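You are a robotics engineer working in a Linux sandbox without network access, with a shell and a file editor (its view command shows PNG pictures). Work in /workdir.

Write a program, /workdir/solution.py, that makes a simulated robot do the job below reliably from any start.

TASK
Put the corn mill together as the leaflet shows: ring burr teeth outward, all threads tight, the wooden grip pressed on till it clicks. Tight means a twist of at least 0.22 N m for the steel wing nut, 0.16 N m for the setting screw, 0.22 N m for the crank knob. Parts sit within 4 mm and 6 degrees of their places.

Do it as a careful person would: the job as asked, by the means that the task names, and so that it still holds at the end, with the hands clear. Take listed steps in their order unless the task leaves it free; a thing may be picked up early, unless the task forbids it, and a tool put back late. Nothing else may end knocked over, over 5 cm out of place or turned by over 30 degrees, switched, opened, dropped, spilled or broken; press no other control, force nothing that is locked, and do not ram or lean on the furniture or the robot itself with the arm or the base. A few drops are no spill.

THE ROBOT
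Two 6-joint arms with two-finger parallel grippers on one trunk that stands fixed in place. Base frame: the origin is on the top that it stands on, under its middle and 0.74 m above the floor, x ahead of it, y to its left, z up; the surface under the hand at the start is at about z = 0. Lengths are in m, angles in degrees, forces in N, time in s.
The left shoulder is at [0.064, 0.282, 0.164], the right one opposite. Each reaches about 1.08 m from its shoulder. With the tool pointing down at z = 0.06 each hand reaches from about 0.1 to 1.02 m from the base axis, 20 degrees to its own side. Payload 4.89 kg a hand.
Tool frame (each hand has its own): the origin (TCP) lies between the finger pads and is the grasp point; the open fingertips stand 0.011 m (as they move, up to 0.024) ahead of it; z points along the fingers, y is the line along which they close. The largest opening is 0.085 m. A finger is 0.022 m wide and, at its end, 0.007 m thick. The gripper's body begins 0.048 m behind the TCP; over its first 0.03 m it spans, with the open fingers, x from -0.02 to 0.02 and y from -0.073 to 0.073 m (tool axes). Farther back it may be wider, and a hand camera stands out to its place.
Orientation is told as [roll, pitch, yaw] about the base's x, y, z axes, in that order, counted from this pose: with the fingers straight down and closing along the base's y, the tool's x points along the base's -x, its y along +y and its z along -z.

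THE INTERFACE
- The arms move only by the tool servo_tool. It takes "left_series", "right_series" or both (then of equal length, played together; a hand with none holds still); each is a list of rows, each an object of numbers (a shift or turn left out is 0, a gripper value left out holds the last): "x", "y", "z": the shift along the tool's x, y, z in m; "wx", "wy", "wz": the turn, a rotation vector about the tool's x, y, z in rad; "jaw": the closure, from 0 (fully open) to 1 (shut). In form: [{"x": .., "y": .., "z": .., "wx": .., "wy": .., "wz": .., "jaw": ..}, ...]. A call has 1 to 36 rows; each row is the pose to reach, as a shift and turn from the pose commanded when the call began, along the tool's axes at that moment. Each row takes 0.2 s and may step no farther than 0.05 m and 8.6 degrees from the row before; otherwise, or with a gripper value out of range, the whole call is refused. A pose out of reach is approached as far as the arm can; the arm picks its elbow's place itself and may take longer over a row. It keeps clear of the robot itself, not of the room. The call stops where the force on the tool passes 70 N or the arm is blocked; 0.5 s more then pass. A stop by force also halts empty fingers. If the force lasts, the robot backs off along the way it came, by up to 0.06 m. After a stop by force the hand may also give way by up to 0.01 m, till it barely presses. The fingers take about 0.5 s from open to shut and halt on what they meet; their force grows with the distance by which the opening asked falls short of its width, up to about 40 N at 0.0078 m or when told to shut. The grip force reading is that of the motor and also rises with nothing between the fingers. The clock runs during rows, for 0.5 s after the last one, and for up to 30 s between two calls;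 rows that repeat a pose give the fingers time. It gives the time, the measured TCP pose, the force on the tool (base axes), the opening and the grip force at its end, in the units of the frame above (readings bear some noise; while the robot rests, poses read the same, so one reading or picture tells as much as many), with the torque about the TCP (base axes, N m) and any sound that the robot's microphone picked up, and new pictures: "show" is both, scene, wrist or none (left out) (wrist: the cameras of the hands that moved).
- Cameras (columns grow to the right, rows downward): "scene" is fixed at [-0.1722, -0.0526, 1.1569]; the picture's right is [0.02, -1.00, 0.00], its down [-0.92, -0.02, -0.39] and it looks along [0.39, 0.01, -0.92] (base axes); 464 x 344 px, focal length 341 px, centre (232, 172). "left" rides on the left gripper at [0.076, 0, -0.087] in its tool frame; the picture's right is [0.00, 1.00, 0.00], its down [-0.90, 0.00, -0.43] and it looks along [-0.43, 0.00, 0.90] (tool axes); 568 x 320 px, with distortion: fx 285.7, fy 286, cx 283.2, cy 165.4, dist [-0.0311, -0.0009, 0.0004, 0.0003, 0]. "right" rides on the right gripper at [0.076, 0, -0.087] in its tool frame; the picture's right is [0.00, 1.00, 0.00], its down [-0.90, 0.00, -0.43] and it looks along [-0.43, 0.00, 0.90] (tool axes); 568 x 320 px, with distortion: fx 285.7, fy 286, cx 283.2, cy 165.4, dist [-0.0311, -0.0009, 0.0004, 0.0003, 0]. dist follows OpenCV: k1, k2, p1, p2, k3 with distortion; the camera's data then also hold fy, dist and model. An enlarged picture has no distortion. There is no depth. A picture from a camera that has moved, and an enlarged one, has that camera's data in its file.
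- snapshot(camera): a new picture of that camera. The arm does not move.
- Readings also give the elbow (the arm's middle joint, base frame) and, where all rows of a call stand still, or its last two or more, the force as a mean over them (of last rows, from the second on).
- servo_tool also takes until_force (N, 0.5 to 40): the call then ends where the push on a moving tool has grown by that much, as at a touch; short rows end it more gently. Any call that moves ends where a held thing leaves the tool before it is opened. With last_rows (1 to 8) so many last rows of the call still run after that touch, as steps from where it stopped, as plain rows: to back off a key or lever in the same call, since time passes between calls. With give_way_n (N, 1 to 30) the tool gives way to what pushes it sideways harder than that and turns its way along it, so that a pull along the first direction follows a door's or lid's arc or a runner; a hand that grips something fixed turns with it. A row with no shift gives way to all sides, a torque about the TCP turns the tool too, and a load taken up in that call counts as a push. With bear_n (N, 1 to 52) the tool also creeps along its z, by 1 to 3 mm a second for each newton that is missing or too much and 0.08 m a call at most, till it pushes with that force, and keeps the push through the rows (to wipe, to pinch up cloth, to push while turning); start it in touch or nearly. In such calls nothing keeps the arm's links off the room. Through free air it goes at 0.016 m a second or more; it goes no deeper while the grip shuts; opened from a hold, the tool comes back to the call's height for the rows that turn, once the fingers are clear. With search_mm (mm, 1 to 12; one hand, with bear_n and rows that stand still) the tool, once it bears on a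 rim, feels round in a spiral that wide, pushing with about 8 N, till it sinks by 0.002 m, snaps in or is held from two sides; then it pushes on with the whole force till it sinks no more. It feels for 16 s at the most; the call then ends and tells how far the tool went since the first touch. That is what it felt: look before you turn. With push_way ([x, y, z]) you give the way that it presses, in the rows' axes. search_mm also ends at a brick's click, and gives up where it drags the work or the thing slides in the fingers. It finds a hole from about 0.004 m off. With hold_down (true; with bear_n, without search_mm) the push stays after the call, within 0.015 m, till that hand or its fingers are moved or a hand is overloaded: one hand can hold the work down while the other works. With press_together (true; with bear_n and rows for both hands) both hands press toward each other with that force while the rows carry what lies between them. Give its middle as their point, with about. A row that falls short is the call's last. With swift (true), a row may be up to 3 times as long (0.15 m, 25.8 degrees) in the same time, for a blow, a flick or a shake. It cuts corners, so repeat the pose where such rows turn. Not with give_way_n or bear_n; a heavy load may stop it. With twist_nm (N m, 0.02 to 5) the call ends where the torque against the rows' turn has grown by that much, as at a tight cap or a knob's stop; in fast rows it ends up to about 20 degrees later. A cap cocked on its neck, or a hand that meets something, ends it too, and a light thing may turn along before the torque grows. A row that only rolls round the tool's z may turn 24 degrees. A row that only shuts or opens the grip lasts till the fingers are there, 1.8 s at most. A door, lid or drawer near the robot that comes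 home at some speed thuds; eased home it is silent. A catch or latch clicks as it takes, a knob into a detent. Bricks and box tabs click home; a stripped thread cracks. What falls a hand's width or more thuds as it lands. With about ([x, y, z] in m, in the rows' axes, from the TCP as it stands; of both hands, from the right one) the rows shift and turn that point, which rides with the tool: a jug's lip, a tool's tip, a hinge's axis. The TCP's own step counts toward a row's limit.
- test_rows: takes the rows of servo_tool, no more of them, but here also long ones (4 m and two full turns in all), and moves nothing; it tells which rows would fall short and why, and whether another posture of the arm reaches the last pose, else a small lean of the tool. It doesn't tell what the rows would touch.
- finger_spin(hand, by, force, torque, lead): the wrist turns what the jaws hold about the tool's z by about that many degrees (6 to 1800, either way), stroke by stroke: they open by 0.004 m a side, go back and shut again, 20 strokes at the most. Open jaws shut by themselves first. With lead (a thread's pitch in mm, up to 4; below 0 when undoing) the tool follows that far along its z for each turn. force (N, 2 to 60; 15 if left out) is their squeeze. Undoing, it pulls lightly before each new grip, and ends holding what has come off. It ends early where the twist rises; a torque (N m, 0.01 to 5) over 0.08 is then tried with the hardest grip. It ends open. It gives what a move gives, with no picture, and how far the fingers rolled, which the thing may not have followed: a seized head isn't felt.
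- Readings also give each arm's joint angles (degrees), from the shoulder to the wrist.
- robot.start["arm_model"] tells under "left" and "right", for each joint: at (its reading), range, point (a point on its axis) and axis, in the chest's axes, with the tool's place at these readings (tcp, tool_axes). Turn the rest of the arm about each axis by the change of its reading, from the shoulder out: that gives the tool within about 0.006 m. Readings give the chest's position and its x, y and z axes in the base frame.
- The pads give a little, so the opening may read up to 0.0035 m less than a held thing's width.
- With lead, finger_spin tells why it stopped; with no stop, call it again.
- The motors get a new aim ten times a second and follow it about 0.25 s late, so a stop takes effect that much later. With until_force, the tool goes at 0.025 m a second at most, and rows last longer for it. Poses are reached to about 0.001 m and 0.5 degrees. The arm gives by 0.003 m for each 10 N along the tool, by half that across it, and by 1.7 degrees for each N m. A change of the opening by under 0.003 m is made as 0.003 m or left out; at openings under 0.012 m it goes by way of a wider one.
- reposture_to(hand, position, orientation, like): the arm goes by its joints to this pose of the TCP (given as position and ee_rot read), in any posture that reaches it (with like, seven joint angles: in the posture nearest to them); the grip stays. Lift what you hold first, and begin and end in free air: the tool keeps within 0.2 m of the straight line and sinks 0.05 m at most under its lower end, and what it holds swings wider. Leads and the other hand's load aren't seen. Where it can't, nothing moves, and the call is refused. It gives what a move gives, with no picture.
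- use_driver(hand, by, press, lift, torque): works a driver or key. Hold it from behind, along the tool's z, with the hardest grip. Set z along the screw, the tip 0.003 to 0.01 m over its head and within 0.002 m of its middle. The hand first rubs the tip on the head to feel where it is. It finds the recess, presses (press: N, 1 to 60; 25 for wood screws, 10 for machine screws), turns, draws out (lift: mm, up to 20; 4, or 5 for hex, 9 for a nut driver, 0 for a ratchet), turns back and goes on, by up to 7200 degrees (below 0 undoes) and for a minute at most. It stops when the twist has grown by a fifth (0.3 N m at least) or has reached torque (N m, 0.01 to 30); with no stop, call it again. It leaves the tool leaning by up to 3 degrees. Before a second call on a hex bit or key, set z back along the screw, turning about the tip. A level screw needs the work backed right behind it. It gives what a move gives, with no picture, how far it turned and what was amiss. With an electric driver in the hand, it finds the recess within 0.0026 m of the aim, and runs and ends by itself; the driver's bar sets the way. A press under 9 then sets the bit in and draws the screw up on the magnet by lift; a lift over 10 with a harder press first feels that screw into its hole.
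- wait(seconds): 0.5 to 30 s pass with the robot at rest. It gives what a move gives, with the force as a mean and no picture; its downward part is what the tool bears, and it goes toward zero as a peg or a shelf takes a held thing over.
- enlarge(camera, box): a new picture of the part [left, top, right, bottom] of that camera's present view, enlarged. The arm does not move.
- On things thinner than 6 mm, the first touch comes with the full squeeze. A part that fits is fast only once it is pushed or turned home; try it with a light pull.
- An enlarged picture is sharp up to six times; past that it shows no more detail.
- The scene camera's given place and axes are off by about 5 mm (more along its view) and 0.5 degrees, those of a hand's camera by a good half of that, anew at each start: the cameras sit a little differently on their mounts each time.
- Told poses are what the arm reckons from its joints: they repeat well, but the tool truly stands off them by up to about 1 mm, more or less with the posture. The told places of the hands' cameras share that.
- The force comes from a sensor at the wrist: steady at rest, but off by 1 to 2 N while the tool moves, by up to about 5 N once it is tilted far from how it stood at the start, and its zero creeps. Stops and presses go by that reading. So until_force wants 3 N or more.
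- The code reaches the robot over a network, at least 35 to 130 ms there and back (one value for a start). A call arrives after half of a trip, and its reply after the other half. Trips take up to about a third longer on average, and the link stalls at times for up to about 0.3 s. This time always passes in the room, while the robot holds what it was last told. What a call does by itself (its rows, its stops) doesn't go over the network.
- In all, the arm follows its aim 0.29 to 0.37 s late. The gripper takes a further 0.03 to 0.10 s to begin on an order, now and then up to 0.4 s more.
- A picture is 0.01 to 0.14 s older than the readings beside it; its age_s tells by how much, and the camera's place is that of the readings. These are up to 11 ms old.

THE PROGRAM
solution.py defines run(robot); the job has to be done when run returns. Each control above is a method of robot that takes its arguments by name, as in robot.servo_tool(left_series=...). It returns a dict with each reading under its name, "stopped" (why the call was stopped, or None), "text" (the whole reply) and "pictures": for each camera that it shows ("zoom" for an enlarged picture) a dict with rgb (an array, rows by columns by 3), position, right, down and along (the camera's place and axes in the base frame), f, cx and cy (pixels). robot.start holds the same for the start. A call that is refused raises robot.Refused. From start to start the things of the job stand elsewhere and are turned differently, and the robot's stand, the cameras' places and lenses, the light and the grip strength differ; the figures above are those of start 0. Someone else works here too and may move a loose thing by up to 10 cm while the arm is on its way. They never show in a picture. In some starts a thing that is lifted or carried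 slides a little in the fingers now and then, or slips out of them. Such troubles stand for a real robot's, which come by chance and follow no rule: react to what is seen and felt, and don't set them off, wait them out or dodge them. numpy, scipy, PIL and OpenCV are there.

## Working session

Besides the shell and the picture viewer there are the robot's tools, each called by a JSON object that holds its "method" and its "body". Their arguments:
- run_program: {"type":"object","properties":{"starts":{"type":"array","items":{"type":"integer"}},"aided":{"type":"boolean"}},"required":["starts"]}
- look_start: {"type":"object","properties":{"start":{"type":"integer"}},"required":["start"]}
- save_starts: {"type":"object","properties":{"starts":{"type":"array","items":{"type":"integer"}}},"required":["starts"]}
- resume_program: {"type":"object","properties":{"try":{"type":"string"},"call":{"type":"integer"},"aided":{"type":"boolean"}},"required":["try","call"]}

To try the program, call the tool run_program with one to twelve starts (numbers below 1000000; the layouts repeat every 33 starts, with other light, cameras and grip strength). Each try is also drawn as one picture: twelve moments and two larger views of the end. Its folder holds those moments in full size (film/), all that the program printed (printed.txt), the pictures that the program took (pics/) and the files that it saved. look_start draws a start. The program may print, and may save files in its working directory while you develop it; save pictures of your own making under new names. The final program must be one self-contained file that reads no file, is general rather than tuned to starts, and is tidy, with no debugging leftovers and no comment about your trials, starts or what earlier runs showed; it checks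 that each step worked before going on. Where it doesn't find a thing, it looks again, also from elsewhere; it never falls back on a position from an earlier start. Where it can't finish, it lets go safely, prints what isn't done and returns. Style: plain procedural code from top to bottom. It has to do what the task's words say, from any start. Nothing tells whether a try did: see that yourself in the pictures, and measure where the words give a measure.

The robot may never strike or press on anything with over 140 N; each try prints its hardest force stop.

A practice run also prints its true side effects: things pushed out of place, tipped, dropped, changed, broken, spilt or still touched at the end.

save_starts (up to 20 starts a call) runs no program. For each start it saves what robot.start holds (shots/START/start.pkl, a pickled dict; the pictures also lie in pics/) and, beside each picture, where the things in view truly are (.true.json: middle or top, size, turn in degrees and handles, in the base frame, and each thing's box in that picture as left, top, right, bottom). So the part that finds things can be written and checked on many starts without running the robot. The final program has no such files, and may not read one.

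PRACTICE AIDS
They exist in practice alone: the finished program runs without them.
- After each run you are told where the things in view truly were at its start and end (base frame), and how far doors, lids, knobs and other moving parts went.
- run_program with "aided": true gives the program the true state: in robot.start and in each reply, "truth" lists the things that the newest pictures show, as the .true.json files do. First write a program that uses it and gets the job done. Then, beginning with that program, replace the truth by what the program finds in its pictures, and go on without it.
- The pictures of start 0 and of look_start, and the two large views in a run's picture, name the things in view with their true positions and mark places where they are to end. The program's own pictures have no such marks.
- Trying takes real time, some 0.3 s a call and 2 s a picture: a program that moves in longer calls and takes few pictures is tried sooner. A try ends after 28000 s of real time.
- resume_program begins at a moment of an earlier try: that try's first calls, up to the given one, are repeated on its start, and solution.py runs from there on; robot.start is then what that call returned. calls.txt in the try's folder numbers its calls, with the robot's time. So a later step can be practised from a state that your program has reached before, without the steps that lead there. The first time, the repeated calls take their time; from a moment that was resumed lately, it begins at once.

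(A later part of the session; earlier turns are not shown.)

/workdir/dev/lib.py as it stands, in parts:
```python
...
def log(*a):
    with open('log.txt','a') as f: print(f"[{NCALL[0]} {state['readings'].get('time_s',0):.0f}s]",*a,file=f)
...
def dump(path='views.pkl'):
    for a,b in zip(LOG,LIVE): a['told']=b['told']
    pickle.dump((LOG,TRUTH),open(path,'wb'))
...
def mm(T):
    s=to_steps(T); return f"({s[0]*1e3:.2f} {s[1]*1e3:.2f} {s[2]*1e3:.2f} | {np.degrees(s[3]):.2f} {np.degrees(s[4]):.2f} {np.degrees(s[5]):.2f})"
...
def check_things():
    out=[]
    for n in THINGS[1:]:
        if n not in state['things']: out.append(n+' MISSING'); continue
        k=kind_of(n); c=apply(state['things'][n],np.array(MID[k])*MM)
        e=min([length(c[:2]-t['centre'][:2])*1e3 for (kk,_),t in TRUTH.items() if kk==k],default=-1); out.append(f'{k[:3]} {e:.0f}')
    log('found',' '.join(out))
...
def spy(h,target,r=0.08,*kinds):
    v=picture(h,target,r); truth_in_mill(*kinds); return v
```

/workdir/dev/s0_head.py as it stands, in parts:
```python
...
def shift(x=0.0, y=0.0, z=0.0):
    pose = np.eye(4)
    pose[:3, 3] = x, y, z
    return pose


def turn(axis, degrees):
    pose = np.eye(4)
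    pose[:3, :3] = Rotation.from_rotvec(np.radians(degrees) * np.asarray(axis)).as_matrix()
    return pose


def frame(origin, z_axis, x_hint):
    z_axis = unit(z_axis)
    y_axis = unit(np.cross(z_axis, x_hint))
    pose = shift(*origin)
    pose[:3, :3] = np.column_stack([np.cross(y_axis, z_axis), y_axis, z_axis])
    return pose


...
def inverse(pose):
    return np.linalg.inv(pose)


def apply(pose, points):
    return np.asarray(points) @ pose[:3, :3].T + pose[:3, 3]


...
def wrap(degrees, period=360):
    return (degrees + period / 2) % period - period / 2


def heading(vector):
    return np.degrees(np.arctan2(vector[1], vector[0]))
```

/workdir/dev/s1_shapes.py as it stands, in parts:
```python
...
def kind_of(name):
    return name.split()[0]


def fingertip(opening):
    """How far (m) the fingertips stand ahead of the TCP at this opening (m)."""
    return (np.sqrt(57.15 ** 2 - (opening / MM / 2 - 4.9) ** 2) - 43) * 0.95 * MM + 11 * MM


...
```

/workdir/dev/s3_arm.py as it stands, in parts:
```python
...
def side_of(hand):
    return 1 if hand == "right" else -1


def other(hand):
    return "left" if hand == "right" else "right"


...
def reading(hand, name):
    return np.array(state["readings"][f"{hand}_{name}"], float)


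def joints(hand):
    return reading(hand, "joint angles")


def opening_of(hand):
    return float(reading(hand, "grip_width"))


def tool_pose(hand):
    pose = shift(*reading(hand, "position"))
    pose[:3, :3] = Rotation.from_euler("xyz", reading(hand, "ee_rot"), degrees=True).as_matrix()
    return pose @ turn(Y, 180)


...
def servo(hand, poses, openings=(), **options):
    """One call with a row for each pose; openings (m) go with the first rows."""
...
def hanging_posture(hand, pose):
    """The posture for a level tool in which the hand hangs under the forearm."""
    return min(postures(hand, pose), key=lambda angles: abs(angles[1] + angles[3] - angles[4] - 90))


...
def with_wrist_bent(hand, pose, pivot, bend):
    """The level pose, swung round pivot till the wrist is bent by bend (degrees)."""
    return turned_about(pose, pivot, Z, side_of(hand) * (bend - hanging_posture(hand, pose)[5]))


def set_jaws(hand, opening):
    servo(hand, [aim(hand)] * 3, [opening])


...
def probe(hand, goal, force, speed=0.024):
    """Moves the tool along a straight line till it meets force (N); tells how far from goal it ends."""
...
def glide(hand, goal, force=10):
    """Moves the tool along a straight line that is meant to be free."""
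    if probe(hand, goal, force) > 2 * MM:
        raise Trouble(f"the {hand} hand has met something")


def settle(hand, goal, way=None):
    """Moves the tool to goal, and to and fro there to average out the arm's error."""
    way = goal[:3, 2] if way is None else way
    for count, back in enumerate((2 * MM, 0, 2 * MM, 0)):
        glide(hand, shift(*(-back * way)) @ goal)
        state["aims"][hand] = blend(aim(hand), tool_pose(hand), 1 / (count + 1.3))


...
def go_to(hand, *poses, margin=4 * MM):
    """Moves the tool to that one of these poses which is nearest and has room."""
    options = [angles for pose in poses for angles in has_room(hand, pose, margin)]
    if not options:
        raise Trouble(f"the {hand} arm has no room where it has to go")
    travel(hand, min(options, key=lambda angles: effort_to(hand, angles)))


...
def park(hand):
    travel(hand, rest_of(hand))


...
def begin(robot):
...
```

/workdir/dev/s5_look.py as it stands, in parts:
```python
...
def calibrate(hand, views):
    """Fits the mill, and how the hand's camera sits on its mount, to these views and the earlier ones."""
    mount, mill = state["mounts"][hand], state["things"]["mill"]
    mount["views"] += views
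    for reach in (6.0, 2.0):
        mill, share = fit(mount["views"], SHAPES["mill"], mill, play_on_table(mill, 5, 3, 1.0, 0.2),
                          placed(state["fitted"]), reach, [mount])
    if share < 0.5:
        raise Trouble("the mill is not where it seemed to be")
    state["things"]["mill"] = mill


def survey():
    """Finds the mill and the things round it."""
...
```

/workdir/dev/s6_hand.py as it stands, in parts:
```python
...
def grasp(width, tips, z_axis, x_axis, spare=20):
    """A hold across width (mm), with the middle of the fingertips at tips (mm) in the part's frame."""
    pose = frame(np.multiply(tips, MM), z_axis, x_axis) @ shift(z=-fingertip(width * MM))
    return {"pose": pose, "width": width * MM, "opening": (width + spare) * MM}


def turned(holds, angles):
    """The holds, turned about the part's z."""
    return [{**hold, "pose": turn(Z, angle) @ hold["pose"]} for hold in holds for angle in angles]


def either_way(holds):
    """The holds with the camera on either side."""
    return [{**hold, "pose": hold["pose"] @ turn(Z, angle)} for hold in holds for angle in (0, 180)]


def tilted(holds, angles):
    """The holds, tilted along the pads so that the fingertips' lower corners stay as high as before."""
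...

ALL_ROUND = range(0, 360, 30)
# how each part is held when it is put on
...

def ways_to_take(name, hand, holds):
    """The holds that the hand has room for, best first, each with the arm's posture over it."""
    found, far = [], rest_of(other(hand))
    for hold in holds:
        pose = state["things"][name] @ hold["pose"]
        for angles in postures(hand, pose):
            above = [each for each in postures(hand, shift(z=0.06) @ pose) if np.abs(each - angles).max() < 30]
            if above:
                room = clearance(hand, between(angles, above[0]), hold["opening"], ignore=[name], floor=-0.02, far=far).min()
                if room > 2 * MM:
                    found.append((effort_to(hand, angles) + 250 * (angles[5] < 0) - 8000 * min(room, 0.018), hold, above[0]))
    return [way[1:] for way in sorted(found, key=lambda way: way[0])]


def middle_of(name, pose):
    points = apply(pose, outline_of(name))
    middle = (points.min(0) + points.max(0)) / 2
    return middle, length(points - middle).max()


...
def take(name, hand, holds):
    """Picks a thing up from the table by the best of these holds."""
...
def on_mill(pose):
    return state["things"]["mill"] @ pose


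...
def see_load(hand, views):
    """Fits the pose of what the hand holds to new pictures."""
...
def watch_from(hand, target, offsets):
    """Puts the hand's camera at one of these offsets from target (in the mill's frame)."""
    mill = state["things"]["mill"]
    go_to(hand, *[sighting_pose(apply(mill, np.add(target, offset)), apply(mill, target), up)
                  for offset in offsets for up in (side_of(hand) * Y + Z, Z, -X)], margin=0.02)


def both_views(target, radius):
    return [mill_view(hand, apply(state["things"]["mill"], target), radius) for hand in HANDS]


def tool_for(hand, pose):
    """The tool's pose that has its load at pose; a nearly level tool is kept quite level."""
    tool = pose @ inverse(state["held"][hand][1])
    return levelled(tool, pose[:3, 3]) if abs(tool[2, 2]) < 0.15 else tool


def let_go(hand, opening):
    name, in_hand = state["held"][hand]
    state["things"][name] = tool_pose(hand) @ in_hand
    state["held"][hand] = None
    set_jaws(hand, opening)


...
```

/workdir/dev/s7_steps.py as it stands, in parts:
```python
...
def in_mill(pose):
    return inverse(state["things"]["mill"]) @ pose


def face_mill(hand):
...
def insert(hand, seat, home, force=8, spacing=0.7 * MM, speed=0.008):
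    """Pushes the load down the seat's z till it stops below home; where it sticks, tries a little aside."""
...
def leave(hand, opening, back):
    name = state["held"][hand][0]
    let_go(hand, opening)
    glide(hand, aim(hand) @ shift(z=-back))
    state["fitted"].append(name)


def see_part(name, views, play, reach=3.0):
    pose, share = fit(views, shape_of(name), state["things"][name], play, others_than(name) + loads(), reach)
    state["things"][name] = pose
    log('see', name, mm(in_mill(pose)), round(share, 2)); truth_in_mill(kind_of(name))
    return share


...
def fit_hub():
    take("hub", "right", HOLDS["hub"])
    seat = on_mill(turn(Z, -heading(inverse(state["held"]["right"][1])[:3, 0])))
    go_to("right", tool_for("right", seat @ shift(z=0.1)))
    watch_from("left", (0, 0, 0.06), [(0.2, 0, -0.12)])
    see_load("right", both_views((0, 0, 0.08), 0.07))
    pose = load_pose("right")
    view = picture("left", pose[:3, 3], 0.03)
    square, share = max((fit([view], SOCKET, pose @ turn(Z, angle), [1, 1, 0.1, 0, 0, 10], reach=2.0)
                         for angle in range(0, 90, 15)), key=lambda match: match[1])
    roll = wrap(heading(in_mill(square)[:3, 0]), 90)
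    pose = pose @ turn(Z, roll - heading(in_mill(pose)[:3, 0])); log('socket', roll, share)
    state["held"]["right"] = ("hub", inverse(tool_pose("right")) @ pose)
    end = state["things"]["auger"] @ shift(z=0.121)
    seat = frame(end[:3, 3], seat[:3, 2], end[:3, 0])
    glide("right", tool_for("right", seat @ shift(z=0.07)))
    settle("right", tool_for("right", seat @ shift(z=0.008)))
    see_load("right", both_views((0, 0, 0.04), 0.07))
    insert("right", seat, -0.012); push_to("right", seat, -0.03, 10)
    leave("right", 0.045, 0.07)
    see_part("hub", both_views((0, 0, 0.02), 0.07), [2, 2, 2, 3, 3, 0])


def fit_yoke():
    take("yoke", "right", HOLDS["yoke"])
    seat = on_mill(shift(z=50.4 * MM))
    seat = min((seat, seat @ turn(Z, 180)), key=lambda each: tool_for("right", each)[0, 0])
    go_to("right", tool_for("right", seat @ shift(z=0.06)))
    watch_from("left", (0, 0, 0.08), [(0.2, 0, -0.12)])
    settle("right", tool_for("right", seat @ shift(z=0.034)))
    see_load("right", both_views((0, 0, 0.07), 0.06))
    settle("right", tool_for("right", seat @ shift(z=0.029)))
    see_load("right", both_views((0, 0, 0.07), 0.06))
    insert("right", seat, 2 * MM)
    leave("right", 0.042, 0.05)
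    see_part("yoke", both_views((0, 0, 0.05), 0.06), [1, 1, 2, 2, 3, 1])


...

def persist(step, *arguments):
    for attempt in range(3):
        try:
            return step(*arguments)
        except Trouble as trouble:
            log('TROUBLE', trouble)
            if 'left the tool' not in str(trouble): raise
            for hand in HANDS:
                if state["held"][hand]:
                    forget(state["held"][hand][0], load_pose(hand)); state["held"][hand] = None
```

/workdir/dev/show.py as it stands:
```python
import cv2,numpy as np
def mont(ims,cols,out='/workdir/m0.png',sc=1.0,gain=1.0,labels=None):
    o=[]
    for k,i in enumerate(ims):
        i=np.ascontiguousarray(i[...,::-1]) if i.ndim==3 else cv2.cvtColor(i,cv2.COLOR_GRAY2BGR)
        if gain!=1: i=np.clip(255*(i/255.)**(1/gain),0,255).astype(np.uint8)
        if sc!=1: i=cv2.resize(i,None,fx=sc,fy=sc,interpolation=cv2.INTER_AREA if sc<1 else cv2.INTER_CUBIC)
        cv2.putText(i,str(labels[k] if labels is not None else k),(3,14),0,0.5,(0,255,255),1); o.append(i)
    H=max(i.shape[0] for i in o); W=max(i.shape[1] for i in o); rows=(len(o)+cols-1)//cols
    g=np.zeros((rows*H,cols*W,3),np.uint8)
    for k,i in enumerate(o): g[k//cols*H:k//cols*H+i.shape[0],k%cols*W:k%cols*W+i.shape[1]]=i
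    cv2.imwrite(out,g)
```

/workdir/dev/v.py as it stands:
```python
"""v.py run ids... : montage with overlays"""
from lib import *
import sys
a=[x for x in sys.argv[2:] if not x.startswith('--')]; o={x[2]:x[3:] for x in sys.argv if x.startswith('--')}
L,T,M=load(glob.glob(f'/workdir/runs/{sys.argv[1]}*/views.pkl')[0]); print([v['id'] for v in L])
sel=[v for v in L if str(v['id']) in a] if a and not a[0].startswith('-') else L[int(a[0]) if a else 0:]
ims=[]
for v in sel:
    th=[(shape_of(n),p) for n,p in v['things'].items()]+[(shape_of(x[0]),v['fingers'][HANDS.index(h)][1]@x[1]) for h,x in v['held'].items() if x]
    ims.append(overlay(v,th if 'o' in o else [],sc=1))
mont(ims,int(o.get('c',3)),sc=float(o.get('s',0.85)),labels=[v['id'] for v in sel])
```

{"method": "run_program", "body": {"starts": [1,5], "aided": true}}

```text
start 1: the program ran to its end; ended at 587 s after 268 calls; force stops 0; side effects: corn nut is still touched; picture: runs/024_start1/film.png
truly, at the start (base frame, m): ring burr middle [0.367, -0.13, 0.005], turned 148.0 degrees; mill auger middle [0.504, -0.244, 0.02], turned 19.0 degrees; hub burr middle [0.222, -0.421, 0.015], turned -121.0 degrees; mill yoke middle [0.149, 0.024, 0.01], turned 20.0 degrees; corn mill crank middle [0.117, 0.204, 0.03], turned -123.0 degrees; corn hopper middle [0.53, 0.305, 0.045], turned 65.0 degrees; steel wing nut middle [0.553, 0.108, 0.009], turned 37.0 degrees; setting screw middle [0.252, -0.167, 0.009], turned -152.0 degrees; crank knob middle [0.375, 0.261, 0.01], turned -70.0 degrees; crank grip middle [0.353, 0.183, 0.015], turned -2.0 degrees; leaflet middle [0.681, -0.186, 0.133], turned -87.0 degrees; screw block middle [0.399, -0.408, 0.018], turned -88.0 degrees
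truly, at the end (base frame, m): ring burr middle [0.365, -0.033, 0.134], turned 2.0 degrees; mill auger middle [0.362, 0.033, 0.134], turned -5.0 degrees; hub burr middle [0.365, -0.054, 0.134], turned -178.0 degrees; mill yoke middle [0.367, -0.089, 0.134], turned 92.0 degrees; corn hopper middle [0.53, 0.305, 0.045], turned 65.0 degrees; steel wing nut middle [0.429, -0.098, 0.135], turned -177.0 degrees; setting screw middle [0.252, -0.167, 0.009], turned -152.0 degrees; crank knob middle [0.375, 0.261, 0.01], turned -70.0 degrees; crank grip middle [0.353, 0.183, 0.015], turned -2.0 degrees; leaflet middle [0.681, -0.186, 0.133], turned -87.0 degrees; screw block middle [0.399, -0.408, 0.018], turned -88.0 degrees

start 5: the program ran to its end; ended at 430 s after 200 calls; force stops 0; side effects: none; picture: runs/024_start5/film.png
truly, at the start (base frame, m): ring burr middle [0.196, -0.111, 0.005], turned 151.0 degrees; mill auger middle [0.431, -0.22, 0.02], turned 7.0 degrees; hub burr middle [0.171, -0.299, 0.015], turned -45.0 degrees; mill yoke middle [0.338, -0.426, 0.01], turned -81.0 degrees; corn mill crank middle [0.48, 0.119, 0.03], turned 115.0 degrees; corn hopper middle [0.351, 0.276, 0.045], turned -99.0 degrees; steel wing nut middle [0.52, -0.026, 0.009], turned 179.0 degrees; setting screw middle [0.352, -0.153, 0.009], turned -89.0 degrees; crank knob middle [0.233, 0.234, 0.01], turned -47.0 degrees; crank grip middle [0.397, 0.462, 0.015], turned 87.0 degrees; leaflet middle [0.665, -0.254, 0.133], turned -89.0 degrees; screw block middle [0.346, -0.349, 0.018], turned -91.0 degrees
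truly, at the end (base frame, m): ring burr middle [0.334, 0.026, 0.134], turned -1.0 degrees; mill auger middle [0.335, 0.093, 0.134], turned -164.0 degrees; hub burr middle [0.333, 0.006, 0.134], turned 179.0 degrees; mill yoke middle [0.333, -0.029, 0.134], turned 89.0 degrees; corn mill crank middle [0.48, 0.119, 0.03], turned 115.0 degrees; corn hopper middle [0.351, 0.276, 0.045], turned -99.0 degrees; steel wing nut middle [0.52, -0.026, 0.009], turned 179.0 degrees; steel wing nut middle [0.322, -0.03, 0.009], turned -134.0 degrees; setting screw middle [0.352, -0.153, 0.009], turned -89.0 degrees; crank knob middle [0.233, 0.234, 0.01], turned -47.0 degrees; crank grip middle [0.397, 0.462, 0.015], turned 87.0 degrees; screw block middle [0.346, -0.349, 0.018], turned -91.0 degrees; leaflet middle [0.665, -0.254, 0.133], turned -89.0 degrees
```

```bash
cd /workdir && for s in 1 5; do grep call runs/024_start$s/log.txt | cut -c1-200; awk '/aside/{f=1} f' runs/024_start$s/log.txt | grep -v anchor | cut -c1-260; echo; done
```

```text
[114 273s] aside hub right (-35, 35)
[117 278s] close hub (3.55 -0.11 -0.15 | -0.11 0.00 -0.00) 0.87 [-26.3 -18.3   0.  142.6  91.8 104.9 -22.1]
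[124 290s] closed 0.0296 (-0.04 0.03 0.01 | -0.15 -0.26 0.21) [ 1.6 -0.3 -1.1]
[132 310s] close hub (0.12 -0.31 -0.09 | 0.02 0.14 0.00) 0.87 [ 14.1  -4.7   0.  135.  130.5  89.9  14.3]
[139 321s] closed 0.0296 (0.03 -0.12 -0.35 | -0.02 0.06 -0.01) [-0.9 -0.5  0.7]
[145 336s] load hub (-0.18 -0.52 0.19 | -0.06 -0.14 0.00) 0.85 at (0.12 0.60 100.73 | 0.15 -0.08 179.94)
[145 336s]    truth hub [  0.3  -0.5 115.6] -178.0 90
[146 336s] socket -30.98106692436552 0.8069249780585638
[153 346s] load hub (0.26 0.17 0.32 | 0.05 0.20 0.00) 0.87 at (-0.17 -0.26 40.04 | 0.02 0.37 -0.39)
[153 346s]    truth hub [ 0.3 -0.8 54.6] -178.0 90
[154 351s] push (0.12 -0.02 -17.45 | 0.02 0.37 -0.04) [-5.9  0.9  0.5] [-0.16 -0.09  0.01]
[155 353s] push (0.22 -0.16 -21.14 | 0.02 0.37 -0.04) [-7.7  0.8  1.4] [-0.1  -0.06  0.01]
[159 359s] see hub (-1.39 -0.30 10.85 | 0.24 0.08 -0.39) 0.85
[159 359s]    truth hub [-0.7 -1.  25.6] -178.0 90
[160 364s] aside yoke left [0]
[165 378s] close yoke (1.59 -2.16 0.03 | -0.12 0.00 0.50) 0.86 [ 58.8   2.1   0.  129.4 130.9  89.9 -10.9]
[172 390s] closed 0.028 (0.30 -0.27 0.16 | 0.10 -0.13 0.33) [ 0.  -0.6 -0.7]
[182 423s] close yoke (-0.87 0.37 -0.01 | 0.08 -0.03 0.02) 0.89 [  7.2  -4.5   0.  136.2 131.7  89.9  77.3]
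[189 435s] closed 0.028 (-0.06 -0.14 -0.16 | 0.33 0.21 -0.08) [-0.6  0.1  1. ]
[200 459s] load yoke (-0.43 1.37 -0.11 | -0.60 0.63 -0.47) 0.8 at (-0.56 0.99 84.47 | -0.50 0.95 -0.44)
[200 459s]    truth yoke [ 0.3 -0.3 94.6] -87.0 90
[206 465s] load yoke (-0.08 -0.12 -0.07 | 0.24 -0.06 0.16) 0.82 at (0.10 0.25 79.24 | 0.14 0.29 0.31)
[206 465s]    truth yoke [ 0.3 -1.5 88.7] -121.0 91
[207 470s] push (-0.23 -0.06 0.03 | 0.14 0.59 -0.08) [-1.9  0.8  7.2] [ 0.06 -0.15 -0.02]
[211 475s] see yoke (-1.17 0.05 50.65 | 0.02 1.08 -0.30) 0.83
[211 475s]    truth yoke [-0.7 -1.6 60.6] 92.0 90
[216 490s] close nut 1 (-0.74 0.05 -0.04 | 0.08 -0.01 -0.46) 0.59 [ 36.2  37.4   0.   78.7 116.1  89.8  88.8]
[223 502s] closed 0.0336 (0.27 0.33 -0.37 | 0.04 0.04 0.05) [-0.3  0.   0.1]
[232 527s] [-14.1  20.    0.  127.1  56.7  16.5 -90.3]
[234 527s] load nut 1 (0.08 1.26 -1.12 | -2.08 -1.98 0.64) 0.63 at (0.56 -60.58 80.82 | -1.78 -2.06 0.76)
[234 527s]    truth nut [  0.4 -61.5  91. ] -164.0 90
[239 536s] push (-0.03 0.22 10.56 | 0.20 -2.24 0.02) [-1.   1.3  0.5] [-0.2  -0.18 -0.01]
[240 536s]    truth nut [  0.4 -64.   78. ] -24.0 90
[241 539s] turned (0.37 -1.04 5.50 | 2.34 -6.42 179.77) [0.3 3.6 1.9] [-0.12 -0.54  0.02] 0.0336
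[242 539s]    truth nut [  0.4 -63.2  73. ] -163.0 90
[243 541s] pulled (0.31 -0.99 5.50 | 2.49 -6.57 179.47) [-0.9  1.7  0.3] [-0.22 -0.25 -0.01] 0.0336
[247 549s] again (0.56 0.70 5.91 | -0.29 -1.85 0.24) [-1.1  1.4  0.3] [-0.27 -0.22 -0.  ] 0.0336
[248 553s] turned (0.33 -0.88 4.49 | -2.18 6.39 -179.37) [-0.1  5.3  3.1] [-0.2  -0.57  0.  ] 0.0336
[249 553s]    truth nut [  0.4 -63.2  73. ] 172.0 90
[250 555s] pulled (0.33 -0.88 4.60 | -2.49 6.71 -179.55) [-0.7  1.5  0. ] [-0.21 -0.19 -0.01] 0.0336
[254 562s] again (0.45 1.86 4.87 | -0.09 -2.25 0.42) [-1.2  1.2  0.4] [-0.19 -0.24 -0.02] 0.0336
[255 565s] turned (0.53 -2.06 3.64 | -1.24 6.22 -179.39) [-0.8 -3.4  0.9] [-0.31 -0.47  0.03] 0.0336
[256 565s]    truth nut [  0.4 -63.2  72. ] -7.0 90
[257 568s] pulled (0.43 -2.06 3.74 | -1.55 6.24 -179.58) [-1.  -2.2 -0.8] [-0.3  -0.38 -0.01] 0.0336
[261 575s] again (0.70 1.49 4.29 | -0.19 -2.76 0.61) [-0.8  0.9  0.3] [-0.16 -0.18 -0.02] 0.0336
[262 578s] turned (0.63 -1.83 3.23 | -1.24 6.38 -179.38) [-1.6 -0.9  3.2] [-0.2  -0.42  0.01] 0.0336
[263 578s]    truth nut [  0.4 -63.2  72. ] 177.0 90
[264 580s] pulled (0.58 -1.83 3.23 | -1.40 6.07 -179.49) [-0.9  0.6  0.4] [-0.22 -0.17 -0.02] 0.0336
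[268 587s] again (0.65 1.93 4.09 | 0.11 -2.86 0.60) [-1.   1.3  0.1] [-0.21 -0.2  -0.04] 0.0336
[268 587s] TROUBLE end
[268 587s] TROUBLE end

[114 268s] aside hub right (-35, 35)
[119 278s] close hub (1.44 0.87 -0.13 | -0.12 0.02 0.00) 0.93 [ 12.9 -18.3   0.  142.4  90.4  99.5 -14.4]
[126 290s] closed 0.0296 (-0.68 0.14 0.29 | -0.18 -0.21 0.07) [-1.2  0.9  0.8]
[135 310s] close hub (0.45 -0.04 0.28 | 0.00 -0.01 -0.00) 0.9 [ 35.7 -16.2   0.  143.7 127.6  90.    5.7]
[142 321s] closed 0.0296 (0.28 -0.07 -0.19 | -0.11 -0.19 -0.30) [-0.2 -0.3  0.4]
[148 335s] load hub (-1.02 -0.13 1.60 | -0.25 0.39 0.00) 0.88 at (1.48 -0.32 101.48 | -0.73 -0.20 150.37)
[148 335s]    truth hub [  2.4  -0.6 115.7] 178.0 90
[149 335s] socket 13.80026566463269 0.7870045976369245
[156 346s] load hub (0.04 -0.17 -0.46 | -0.09 -0.06 0.00) 0.89 at (-0.75 -0.06 39.02 | -0.12 -0.73 0.33)
[156 346s]    truth hub [-0.6  0.  52.7] 179.0 91
[157 350s] push (0.23 -0.12 -18.42 | 0.30 -0.52 -0.05) [-6.9  0.2  1.4] [ 0.12 -0.17  0.03]
[158 352s] push (0.03 0.42 -21.31 | 0.40 -0.52 -0.05) [-6.2  0.1  1.9] [ 0.15 -0.09  0.02]
[162 359s] see hub (-1.37 0.34 10.79 | 0.10 -0.03 0.33) 0.89
[162 359s]    truth hub [-0.6  0.8 24.7] 179.0 90
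[169 374s] close yoke (-0.62 -0.40 -0.02 | -0.04 0.00 -0.05) 0.92 [-30.    6.2   0.  125.  -48.5 -90.1 -38.1]
[176 386s] closed 0.0281 (0.35 -0.03 -0.09 | 0.16 -0.24 -0.18) [0.  0.3 0.5]
[188 409s] load yoke (0.40 -0.08 0.32 | 0.06 -1.04 -0.36) 0.84 at (-0.19 0.25 84.63 | 2.59 0.14 179.71)
[188 409s]    truth yoke [ 0.4 -0.  93.7] 87.0 89
[194 414s] load yoke (0.01 -0.39 -0.15 | -0.11 -0.14 0.06) 0.86 at (-0.23 0.37 79.07 | -2.19 0.04 -179.89)
[194 414s]    truth yoke [ 0.4  0.1 87.7] 133.0 90
[195 420s] push (0.55 -0.59 -0.14 | -0.43 -1.19 0.10) [4.2 0.3 2.6] [-0.24  0.22  0.01]
[199 424s] see yoke (-1.12 0.46 50.64 | 1.42 -0.28 179.72) 0.86
[199 424s]    truth yoke [-0.6 -0.1 59.7] 89.0 90
[200 430s] TROUBLE neither hand can get at the nut 1
[200 430s] TROUBLE neither hand can get at the nut 1
```

```bash
cd /workdir/dev && python v.py 024_start1 210 233 234 240 242 263 --s0.8 --c3
```

```text
[2, 4, 7, 9, 11, 13, 16, 19, 22, 24, 26, 28, 31, 34, 36, 39, 41, 45, 61, 62, 76, 88, 89, 91, 92, 99, 100, 112, 113, 117, 132, 144, 145, 146, 152, 153, 158, 159, 165, 182, 199, 200, 205, 206, 210, 211, 216, 233, 234, 240, 242, 249, 256, 263]
```

View /workdir/m0.png

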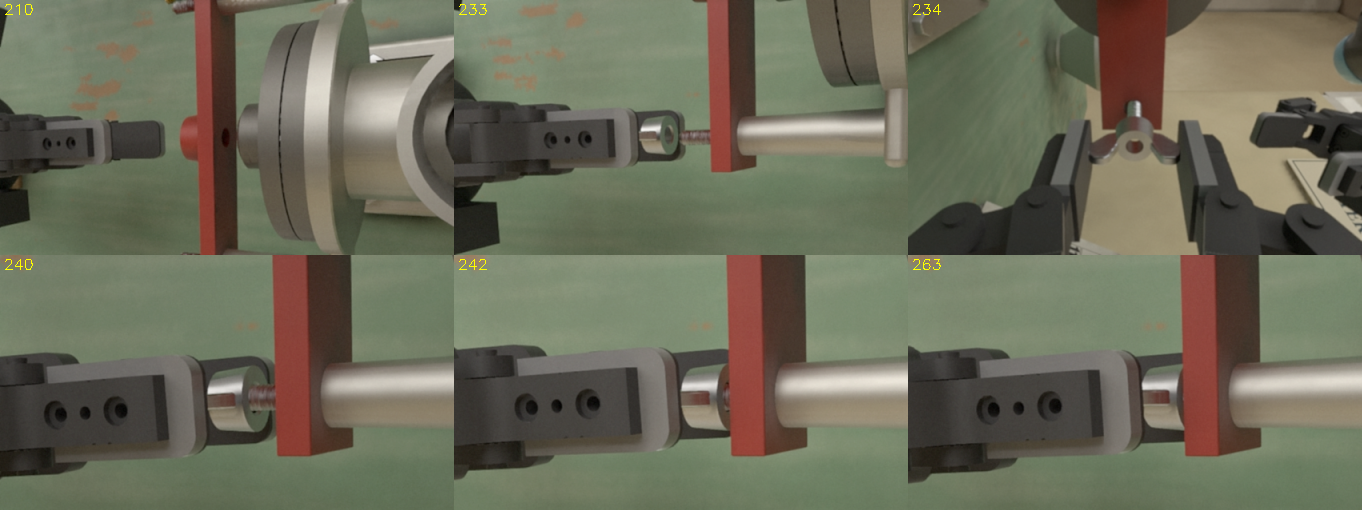

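```bash
cd /workdir/dev && python - <<'E'
s=open('s6_hand.py').read()
a=s.index('ALL_ROUND = '); b=s.index('def ways_to_take')
s=s[:a]+'''def wing_holds(width, height):
    """Holds by the tips of two wings: from above, and from either face for a part that lies."""
    lying = tilted([grasp(width, (0, 5.5, height), Y, Z, 16)], (0, -20, -40))
    return either_way([grasp(width, (0, 0, 5), -Z, Y, 16)] + turned(lying, (0, 180)))


ALL_ROUND = range(0, 360, 30)
# how each part is held when it is put on; what has a thread is turned by the first of its holds
HOLDS = {
    "ring": turned(either_way([grasp(21, (0, 35.2, 4.0), -Z, X, 16)]), ALL_ROUND),
    "auger": turned([grasp(40, (-15, 0, 50), -X, Z)], [8.8]),
    "hub": turned([grasp(30, (0, 0, 9.2), -Z, X)], ALL_ROUND),
    "yoke": either_way([grasp(28, (0, 0, 1.5), -Z, Y)]),
    "nut": wing_holds(34, 13),
    "screw": wing_holds(40, 15),
    "crank": [grasp(15, (-30, 0, 1.5), -Z, X)],
    "knob": turned([grasp(35.5, (0, 0, 5), -Z, X, 18)], range(0, 360, 60)),
    "grip": tilted([grasp(29, (-12, 0, 42), -X, Z)], (-20, -35)) + tilted([grasp(29, (-12, 0, 42), -X, -Z)], [55]),
    "hopper": turned(either_way([grasp(3.8, (0, 58, 78.5), -Z, X)]), ALL_ROUND),
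}
# how else a part may be held to be moved about
SPARE_HOLDS = {
    "auger": turned([grasp(40, (-12, 0, 45), -X, Z)], (-11, 29)),
    "yoke": [grasp(28, (0, aside, 1.5), -Z, Y) for aside in (-25, 25)],
    "nut": [grasp(14, (0, 0, 1.5), -Z, X, 14)],
    "screw": [grasp(7.5, (0, 7, -13), Y, Z, 14)],
    "crank": [grasp(15, (-50, 0, 1.5), -Z, X)],
    "grip": [grasp(29, (-12, 0, 36), -X, Z)],
}


'''+s[b:]
open('s6_hand.py','w').write(s)
E
python - <<'E'
from lib import *
for k in ('nut','screw','grip','crank','knob'):
    for h in HOLDS[k][:8]:
        P=h['pose']; print(k,'tips',np.round(apply(P,fingertip(h['width'])*Z)*1e3,1),'z',np.round(P[:3,2],2),'cam',np.round(P[:3,0],2))
print(RESTING['screw'])
E
```

```text
nut tips [0. 0. 5.] z [ 0.  0. -1.] cam [0. 1. 0.]
nut tips [0. 0. 5.] z [ 0.  0. -1.] cam [ 0. -1.  0.]
nut tips [ 0.   5.5 13. ] z [0. 1. 0.] cam [0. 0. 1.]
nut tips [ 0.   5.5 13. ] z [0. 1. 0.] cam [ 0.  0. -1.]
nut tips [-0.  -5.5 13. ] z [-0. -1.  0.] cam [0. 0. 1.]
nut tips [-0.  -5.5 13. ] z [-0. -1.  0.] cam [-0.  0. -1.]
nut tips [0.  1.7 8.8] z [ 0.    0.94 -0.34] cam [0.   0.34 0.94]
nut tips [0.  1.7 8.8] z [ 0.    0.94 -0.34] cam [ 0.   -0.34 -0.94]
screw tips [0. 0. 5.] z [ 0.  0. -1.] cam [0. 1. 0.]
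screw tips [0. 0. 5.] z [ 0.  0. -1.] cam [ 0. -1.  0.]
screw tips [ 0.   5.5 15. ] z [0. 1. 0.] cam [0. 0. 1.]
screw tips [ 0.   5.5 15. ] z [0. 1. 0.] cam [ 0.  0. -1.]
screw tips [-0.  -5.5 15. ] z [-0. -1.  0.] cam [0. 0. 1.]
screw tips [-0.  -5.5 15. ] z [-0. -1.  0.] cam [-0.  0. -1.]
screw tips [ 0.   1.7 10.8] z [ 0.    0.94 -0.34] cam [0.   0.34 0.94]
screw tips [ 0.   1.7 10.8] z [ 0.    0.94 -0.34] cam [ 0.   -0.34 -0.94]
grip tips [-8.2  0.  37.8] z [-0.94  0.   -0.34] cam [-0.34  0.    0.94]
grip tips [-5.7  0.  35.4] z [-0.82  0.   -0.57] cam [-0.57  0.    0.82]
grip tips [-3.   0.  35.7] z [-0.57  0.   -0.82] cam [ 0.82  0.   -0.57]
crank tips [-30.    0.    1.5] z [ 0.  0. -1.] cam [1. 0. 0.]
knob tips [0. 0. 5.] z [ 0.  0. -1.] cam [1. 0. 0.]
knob tips [0. 0. 5.] z [ 0.  0. -1.] cam [0.5  0.87 0.  ]
knob tips [0. 0. 5.] z [ 0.  0. -1.] cam [-0.5   0.87  0.  ]
knob tips [0. 0. 5.] z [ 0.  0. -1.] cam [-1.  0.  0.]
knob tips [0. 0. 5.] z [ 0.  0. -1.] cam [-0.5  -0.87  0.  ]
knob tips [0. 0. 5.] z [ 0.  0. -1.] cam [ 0.5  -0.87  0.  ]
[[ 0.      0.      1.      0.    ]
 [-1.     -0.      0.      0.    ]
 [ 0.     -1.      0.      0.0085]
 [ 0.      0.      0.      1.    ]]
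```

```bash
cd /workdir/dev && python - <<'E'
s=open('s7_steps.py').read()
a=s.index('def fit_yoke'); b=s.index('def persist')
s=s[:a]+'''def handiest(hand, seat):
    """Of the turns of the seat that suit the load, that which has the hand's camera highest."""
    period = PERIOD[kind_of(state["held"][hand][0])] or 5
    return max((seat @ turn(Z, angle) for angle in range(0, 360, period)),
               key=lambda each: (tool_for(hand, each) @ CAMERA)[:3, 3] @ (Z + 0.1 * X))


def offer(hand, seat, mouth, offsets, radius):
    """Brings the load just before the height mouth, where it meets the mill, and sees how it is held."""
    go_to(hand, tool_for(hand, seat @ shift(z=mouth + 0.035)))
    target = in_mill(middle_pose(hand, seat @ shift(z=mouth)))[:3, 3]
    watch_from(other(hand), target, offsets)
    for spare in (12 * MM, 4 * MM):
        settle(hand, tool_for(hand, seat @ shift(z=mouth + spare)), -seat[:3, 2])
        see_load(hand, both_views(target, radius))


def middle_pose(hand, pose):
    return shift(*middle_of(state["held"][hand][0], pose)[0])


def fit_yoke():
    take("yoke", "right", HOLDS["yoke"])
    seat = handiest("right", on_mill(shift(z=50.4 * MM)))
    offer("right", seat, 25.6 * MM, [(0.2, 0, -0.12)], 0.06)
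    insert("right", seat, 2 * MM)
    leave("right", 0.042, 0.05)
    see_part("yoke", both_views((0, 0, 0.05), 0.06), [1, 1, 2, 2, 3, 1])


def rolled(pose, by, step, advance=0.0):
    shares = np.linspace(0, 1, int(abs(by) / step) + 2)[1:]
    return [pose @ turn(Z, by * share) @ shift(z=advance * min(1, 3 * share)) for share in shares]


def twist_on(hand, seat):
    return reading(hand, "moment") @ seat[:3, 2]


def turn_tight(name, hand, seat, torque):
    hold, part = HOLDS[kind_of(name)][0], state["things"].pop(name)
    def rep(tag): log(tag, mm(inverse(seat) @ tool_pose(hand) @ inverse(hold['pose'])), np.round(reading(hand, 'force') @ seat[:3, :3], 1), np.round(reading(hand, 'moment') @ seat[:3, :3], 2), opening_of(hand), joints(hand)[5:])
    upright = frame(apply(seat, hold["pose"][:3, 3] + MM * Z), -seat[:3, 2], Z)
    bend = hanging_posture(hand, upright)[5]
    if abs(bend) < 3:
        upright = with_wrist_bent(hand, upright, apply(seat, 15 * MM * Z), 3 * np.sign(bend))
    roll = wrap(heading((inverse(upright) @ part @ hold["pose"])[:3, 0]) + 45, 180 if name != 'knob' else 60) - 45
    height = (inverse(seat) @ part)[2, 3]
    set_jaws(hand, hold["opening"])
    go_to(hand, upright @ turn(Z, roll) @ shift(z=-height - 0.025))
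    glide(hand, upright @ turn(Z, roll) @ shift(z=-height + 4 * MM), 6)
    set_jaws(hand, 0); rep('closed')
    probe(hand, upright @ turn(Z, roll) @ shift(z=4 * MM), 6, 0.006); rep('pushed')
    for stroke in range(30):
        by = min(179.9, 100 - roll)
        reply = servo(hand, rolled(aim(hand), by, 16, MM), twist_nm=0.08); rep(f'turned {stroke}')
        if reply['stopped']:
            break
        set_jaws(hand, hold["opening"])
        roll += by - 179.9
        servo(hand, rolled(upright @ turn(Z, roll + 179.9), -1, 8) + rolled(upright @ turn(Z, roll + 179.9), -179.9, 23))
        set_jaws(hand, 0)
    spy(other(hand), seat[:3, 3], 0.03, kind_of(name))
    for k in range(12):
        if abs(twist_on(hand, seat)) > torque: break
        servo(hand, rolled(aim(hand), 4, 8)); rep('more')
    set_jaws(hand, hold["opening"]); rep('open')
    state["things"][name] = frame(seat[:3, 3], seat[:3, 2], (tool_pose(hand) @ inverse(hold["pose"]))[:3, 0])
    glide(hand, aim(hand) @ shift(z=-0.04))
    set_jaws(hand, WIDE_OPEN)
    see_part(name, both_views(in_mill(seat)[:3, 3], 0.05), [1, 1, 3, 1, 1, 8])


def stick_on(name, hand, seat, mouth, home):
    take(name, hand, HOLDS[kind_of(name)])
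    seat = handiest(hand, seat)
    upright = tool_for(hand, seat)[2, 2] < -0.5
    offer(hand, seat, mouth, [(0.12, 0.2, -0.05), (0.12, -0.2, -0.05)] if upright else [(0.2, 0, -0.1 * side_of(hand))], 0.055)
    insert(hand, seat, home, 6)
    let_go(hand, HOLDS[kind_of(name)][0]["opening"])
    glide(hand, aim(hand) @ shift(z=-0.03))
    state["fitted"].append(name)
    see_part(name, both_views(in_mill(seat)[:3, 3], 0.05), [1, 1, 3, 4, 4, 20])


def fit_nut(index):
    seat = on_mill(STUDS[index] @ shift(z=57.9 * MM))
    stick_on(f"nut {index + 1}", "right", seat, 18.1 * MM, 9 * MM)
    turn_tight(f"nut {index + 1}", "right", seat, (0.35, 1.2)[index])


def fit_screw():
    seat = frame(apply(state["things"]["yoke"], 18.8 * MM * Z), on_mill(np.eye(4))[:3, 2], Z)
    stick_on("screw", "right", seat, 28 * MM, 14 * MM)
    turn_tight("screw", "right", seat, 0.3)


def fit_crank():
    park("right")
    face_mill("left")
    watch_from("right", (0, 0, -0.13), [(0.2, 0, 0.05)])
    see_part("auger", both_views((0, 0, -0.13), 0.035), [1, 1, 2, 0.2, 0.2, 15])
    take("crank", "left", HOLDS["crank"])
    auger = state["things"]["auger"]
    seat = frame(apply(auger, -35.7 * MM * Z), -on_mill(np.eye(4))[:3, 2], auger[:3, 0])
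    offer("left", seat, 30 * MM, [(0.12, 0.2, 0.05), (0.12, -0.2, 0.05)], 0.08)
    insert("left", seat, 3 * MM)
    leave("left", 0.035, 0.07)
    see_part("crank", both_views((-0.04, 0, -0.13), 0.08), [1, 1, 3, 3, 3, 8])


def fit_knob():
    seat = frame(apply(state["things"]["auger"], -49 * MM * Z), -on_mill(np.eye(4))[:3, 2], Z)
    stick_on("knob", "left", seat, 16.6 * MM, 10 * MM)
    turn_tight("knob", "left", seat, 0.35)
    see_part("crank", both_views((-0.04, 0, -0.13), 0.08), [1, 1, 3, 3, 3, 8])


'''+s[b:]
s=s.replace('''    glide("right", tool_for("right", seat @ shift(z=0.07)))
    settle(''','''    go_to("right", tool_for("right", seat @ shift(z=0.07)))
    settle(''')
open('s7_steps.py','w').write(s)
s=open('s5_look.py').read()
s=s.replace('''    state["things"]["mill"] = mill

''','''    change = mill @ inverse(state["things"]["mill"])
    for name in ("mill", *state["fitted"]):
        state["things"][name] = change @ state["things"][name]

''')
open('s5_look.py','w').write(s)
E
cat > /workdir/solution.py <<'E'
import sys; sys.path.insert(0,'/workdir/dev')
from lib import *
def run(robot):
    begin(robot)
    try:
        survey(); check_things()
        for (k,c),t in TRUTH.items():
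            if k=='leaflet': state['things']['leaflet']=shift(*c[:2])@turn(Z,t['yaw']+90)
        park('left'); face_mill('right')
        for f in (fit_ring,fit_auger,fit_hub,fit_yoke): persist(f)
        persist(fit_nut,0); persist(fit_nut,1)
        for f in (fit_screw,fit_crank,fit_knob): persist(f)
    except Trouble as e: log('TROUBLE',e)
    finally: dump()
E
```

```text
(no output)
```

{"method": "run_program", "body": {"starts": [0], "aided": true}}

```text
start 0: the program ran to its end; ended at 730 s after 380 calls; force stops 0; side effects: none; picture: runs/025_start0/film.png
truly, at the start (base frame, m): ring burr middle [0.256, -0.049, 0.005], turned 62.0 degrees; mill auger middle [0.503, -0.059, 0.02], turned -3.0 degrees; hub burr middle [0.09, -0.17, 0.015], turned 20.0 degrees; mill yoke middle [0.395, -0.14, 0.01], turned 33.0 degrees; corn mill crank middle [0.211, 0.255, 0.03], turned 57.0 degrees; corn hopper middle [0.529, 0.355, 0.045], turned 99.0 degrees; setting screw middle [0.376, -0.384, 0.009], turned -38.0 degrees; crank knob middle [0.445, 0.133, 0.01], turned -18.0 degrees; leaflet middle [0.689, -0.144, 0.133], turned -86.0 degrees
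truly, at the end (base frame, m): mill auger middle [0.346, 0.146, 0.134], turned -176.0 degrees; mill yoke middle [0.349, 0.024, 0.134], turned -20.0 degrees; corn mill crank middle [0.211, 0.255, 0.03], turned 57.0 degrees; corn hopper middle [0.529, 0.355, 0.045], turned 99.0 degrees; steel wing nut middle [0.232, 0.05, 0.009], turned 72.0 degrees; steel wing nut middle [0.41, 0.018, 0.135], turned -179.0 degrees; crank knob middle [0.445, 0.133, 0.01], turned -18.0 degrees; screw block middle [0.373, -0.296, 0.018], turned -89.0 degrees
```

```bash
cd /workdir && awk '/load hub/{f=1} f' runs/025_start0/log.txt | grep -v anchor | sed 's/  */ /g' | cut -c1-220
```

```text
[145 310s] load hub (0.03 -0.33 -6.54 | -0.01 0.49 -0.00) 0.86 at (0.56 -0.87 92.39 | 0.19 0.35 -29.90)
[145 310s] truth hub [ 1. -0.5 107.4] 2.0 90
[146 310s] socket -10.784735574298516 0.7585431292946261
[153 318s] load hub (-0.05 -0.07 -0.03 | 0.03 0.05 -0.00) 0.86 at (-1.11 0.31 39.42 | 0.30 0.53 0.83)
[153 318s] truth hub [-1. 0.6 54.4] 150.0 89
[154 322s] push (0.14 -0.77 -16.76 | -0.17 0.30 0.34) [-4.7 0.3 3.7] [0.06 0.18 0.04]
[155 324s] push (-0.03 0.15 -21.48 | -0.17 0.28 0.34) [-4.2 1.3 4.1] [-0.01 0.08 0.04]
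[159 330s] see hub (-1.23 0.14 10.72 | -0.05 0.05 1.33) 0.88
[159 330s] truth hub [-0.9 0.1 25.4] -175.0 90
[165 343s] close yoke (0.45 0.17 0.05 | -0.13 0.02 -0.00) 0.92 [ 21.7 3.1 0. 128.6 131.7 89.5 78.6]
[172 354s] closed 0.0279 (0.36 0.05 -0.16 | 0.16 0.21 -0.11) [-0.6 0.3 1.1]
[183 374s] load yoke (0.52 0.16 -0.65 | -0.52 -1.00 0.18) 0.88 at (-0.70 -0.30 87.00 | -1.52 0.70 -179.79)
[183 374s] truth yoke [ 0. 0.3 96.4] -17.0 90
[189 379s] load yoke (-0.44 -0.32 -0.20 | 0.04 0.14 -0.10) 0.88 at (0.49 0.28 79.69 | 1.45 0.14 179.60)
[189 379s] truth yoke [ 1. 0.2 89.4] -155.0 90
[190 385s] push (-0.44 -0.12 -0.51 | -0.01 -0.63 0.01) [ 1.2 -2.3 10. ] [ 0.26 -0.07 0.05]
[194 390s] see yoke (-1.49 -0.36 51.01 | 0.83 -0.00 179.81) 0.89
[194 390s] truth yoke [-1. -0.3 60.4] 91.0 90
[202 410s] close nut 1 (-0.56 -0.13 -0.01 | 0.19 0.04 0.75) 0.59 [ 64.2 18.8 0. 108.2 126.5 89.9 -11. ]
[209 421s] closed 0.0337 (0.06 0.06 -0.43 | -0.07 -0.05 -0.03) [ 0.3 -0.4 1. ]
[224 451s] load nut 1 (-0.92 0.78 -0.73 | 2.59 1.35 -0.38) 0.71 at (0.34 -62.96 87.81 | -2.14 3.85 179.39)
[224 451s] truth nut [ -0.3 -62.7 97.5] 100.0 91
[230 456s] load nut 1 (-0.22 0.13 0.18 | -0.40 -0.37 -0.09) 0.72 at (-0.13 -62.04 80.39 | -1.60 -0.39 179.82)
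[230 456s] truth nut [ -1.3 -61.8 89.4] 80.0 91
[231 459s] push (-0.68 -0.49 6.88 | -0.25 1.02 -0.17) [-1.1 -1.3 3.1] [ 0.11 -0.12 0.05]
[235 463s] see nut 1 (-0.20 -61.90 66.30 | -0.82 2.28 178.45) 0.76
[235 463s] truth nut [ -0.3 -61. 75.4] -179.0 90
[239 473s] closed (0.28 0.83 5.62 | 0.43 -0.52 -1.48) [0.2 1. 2.4] [-0.05 -0.03 0.04] 0.0332 [ -4.6 -82.2]
[240 474s] pushed (0.18 0.31 4.23 | 0.43 -0.52 -1.48) [0.6 0.7 2.5] [0.01 0.05 0.04] 0.0332 [ -4.8 -82.7]
[241 477s] turned 0 (-0.07 0.56 3.73 | -0.66 -0.51 178.62) [-0.1 0.9 6.1] [-0. -0.09 0.06] 0.0337 [-4.9 96.1]
[245 489s] turned 1 (-0.36 0.82 0.82 | 0.27 0.10 178.32) [-5.5 3.8 6.6] [ 0.07 -0.05 0.06] 0.0332 [-5.7 89.2]
[249 501s] turned 2 (-0.31 1.21 0.81 | 0.12 -0.52 178.52) [0.4 3.9 6.7] [ 0.11 -0.02 0.06] 0.0332 [-5.4 90.2]
[253 511s] turned 3 (-0.31 0.86 0.92 | -0.20 -0.05 178.32) [0.2 3.1 6.6] [ 0.11 -0.03 0.05] 0.0332 [-5.7 92. ]
[257 522s] turned 4 (-0.31 1.42 1.11 | 0.12 -0.52 178.42) [-5.5 2.9 6. ] [ 0.11 -0.14 0.05] 0.0332 [-5.4 90. ]
[261 534s] turned 5 (-0.01 1.01 0.82 | 0.12 -0.52 178.52) [-5.5 3.7 6.5] [-0.01 -0.02 0.06] 0.0332 [-5.4 90.7]
[265 545s] turned 6 (0.09 1.10 0.41 | -0.20 -0.20 178.32) [0.5 2.8 7.4] [ 0.1 -0.02 0.06] 0.0337 [-5.6 92.3]
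[269 555s] turned 7 (-0.26 1.16 0.71 | 0.27 -0.05 178.22) [-4.4 3.3 6.9] [0.12 0.05 0.06] 0.0337 [-5.7 89.5]
[273 565s] turned 8 (-0.21 0.86 0.82 | 0.11 -0.05 178.52) [-5.5 3.2 6.4] [0.06 0.02 0.06] 0.0337 [-5.7 89.8]
[277 576s] turned 9 (-0.36 0.71 0.52 | 0.27 -0.21 178.52) [-4.5 4.4 5. ] [-0.01 -0.02 0.06] 0.0337 [-5.6 89.6]
[281 588s] turned 10 (-0.31 0.56 0.42 | 0.11 0.26 178.42) [-6.2 0.5 2.9] [-0.05 -0.07 0.08] 0.0337 [-5.9 89.9]
[285 601s] turned 11 (-0.11 0.72 0.92 | 0.11 -0.21 178.22) [-4.9 2.8 5.9] [0.15 0.04 0.07] 0.0337 [-5.6 90.4]
[289 609s] call 289 servo_tool {'twist_nm': 0.08} ['stopped in row 3 (right hand): the torque grew by the amount asked; the commanded pose is now the measured one']
[289 609s] turned 12 (-0.22 0.31 1.23 | 0.12 -0.12 -9.78) [ 0. 0.8 -0.9] [ 0.11 0.06 -0.06] 0.0337 [ -5.5 -79.4]
[290 609s] truth nut [ -0.3 -61.2 67.4] -179.0 90
[291 610s] more (-0.22 0.31 1.23 | 0.12 -0.11 -12.98) [ 0.6 -0.4 5.7] [ 0.07 -0.09 0.16] 0.0337 [ -5.6 -76.3]
[292 611s] more (-0.22 0.35 1.13 | 0.22 -0.09 -16.98) [ 0.5 -1.5 -0.8] [0.06 0.19 0.19] 0.0337 [ -5.5 -72.5]
[293 612s] more (-0.36 0.32 1.13 | 0.33 0.03 -21.08) [ 0.3 0.9 -1.4] [0.1 0.22 0.06] 0.0337 [ -5.4 -69.2]
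[294 613s] more (-0.41 0.29 1.03 | 0.26 0.12 -24.98) [ 0.4 -1.3 3.5] [-0.04 -0.03 0.28] 0.0337 [ -5.4 -65.8]
[295 614s] more (-0.61 0.24 0.93 | 0.36 0.15 -28.88) [ 0.3 -1.1 -0.6] [0.17 0.21 0.15] 0.0337 [ -5.3 -62.2]
[296 615s] more (-0.32 0.59 0.92 | 0.30 -0.03 -33.18) [2.5 1.7 1.7] [0.2 0.08 0.08] 0.0337 [ -5.4 -56.3]
[297 616s] more (-0.42 0.44 1.03 | 0.20 -0.05 -36.78) [-0.5 -0.3 3.9] [-0.03 -0.1 0.33] 0.0337 [ -5.5 -52.7]
[298 617s] more (-0.43 0.33 1.03 | 0.20 -0.04 -40.78) [0.4 1.7 4.9] [-0.09 -0.16 0.35] 0.0337 [ -5.5 -49. ]
[299 619s] open (-0.43 0.33 1.03 | 0.20 -0.04 -41.38) [0. 0.7 2.7] [-0. -0.05 0.02] 0.0499 [ -5.5 -48.3]
[303 623s] see nut 1 (0.13 -61.56 58.65 | 1.10 -0.39 -38.47) 0.62
[303 623s] truth nut [ -0.3 -61.2 67.4] -179.0 90
[312 642s] close nut 2 (0.98 0.53 -0.02 | 0.14 0.03 -0.01) 0.57 [ 54.4 10.8 0. 119. 129.9 90.2 71.6]
[324 657s] close nut 2 (0.07 -0.03 -0.01 | 0.16 0.06 -0.08) 0.56 [ 54.1 11. 0. 118.8 129.5 89.5 71.4]
[336 673s] close nut 2 (-0.05 -0.47 -0.01 | 0.09 0.01 0.02) 0.57 [ 54. 11.1 0. 118.6 129.1 89.4 71. ]
[348 688s] close nut 2 (0.19 0.14 -0.01 | 0.10 0.01 -0.01) 0.58 [ 54. 10.9 0. 118.8 129.5 89.4 71.4]
[360 704s] close nut 2 (-0.25 0.03 -0.02 | 0.08 0.03 -0.08) 0.57 [ 53.8 11.1 0. 118.3 128.4 88.8 71.2]
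[372 720s] close nut 2 (-0.22 0.25 -0.02 | 0.10 -0.00 -0.12) 0.57 [ 54. 11.1 0. 118.6 129.2 89.3 71.5]
[380 730s] TROUBLE the nut 2 can't be picked up
[380 730s] TROUBLE the nut 2 can't be picked up
```

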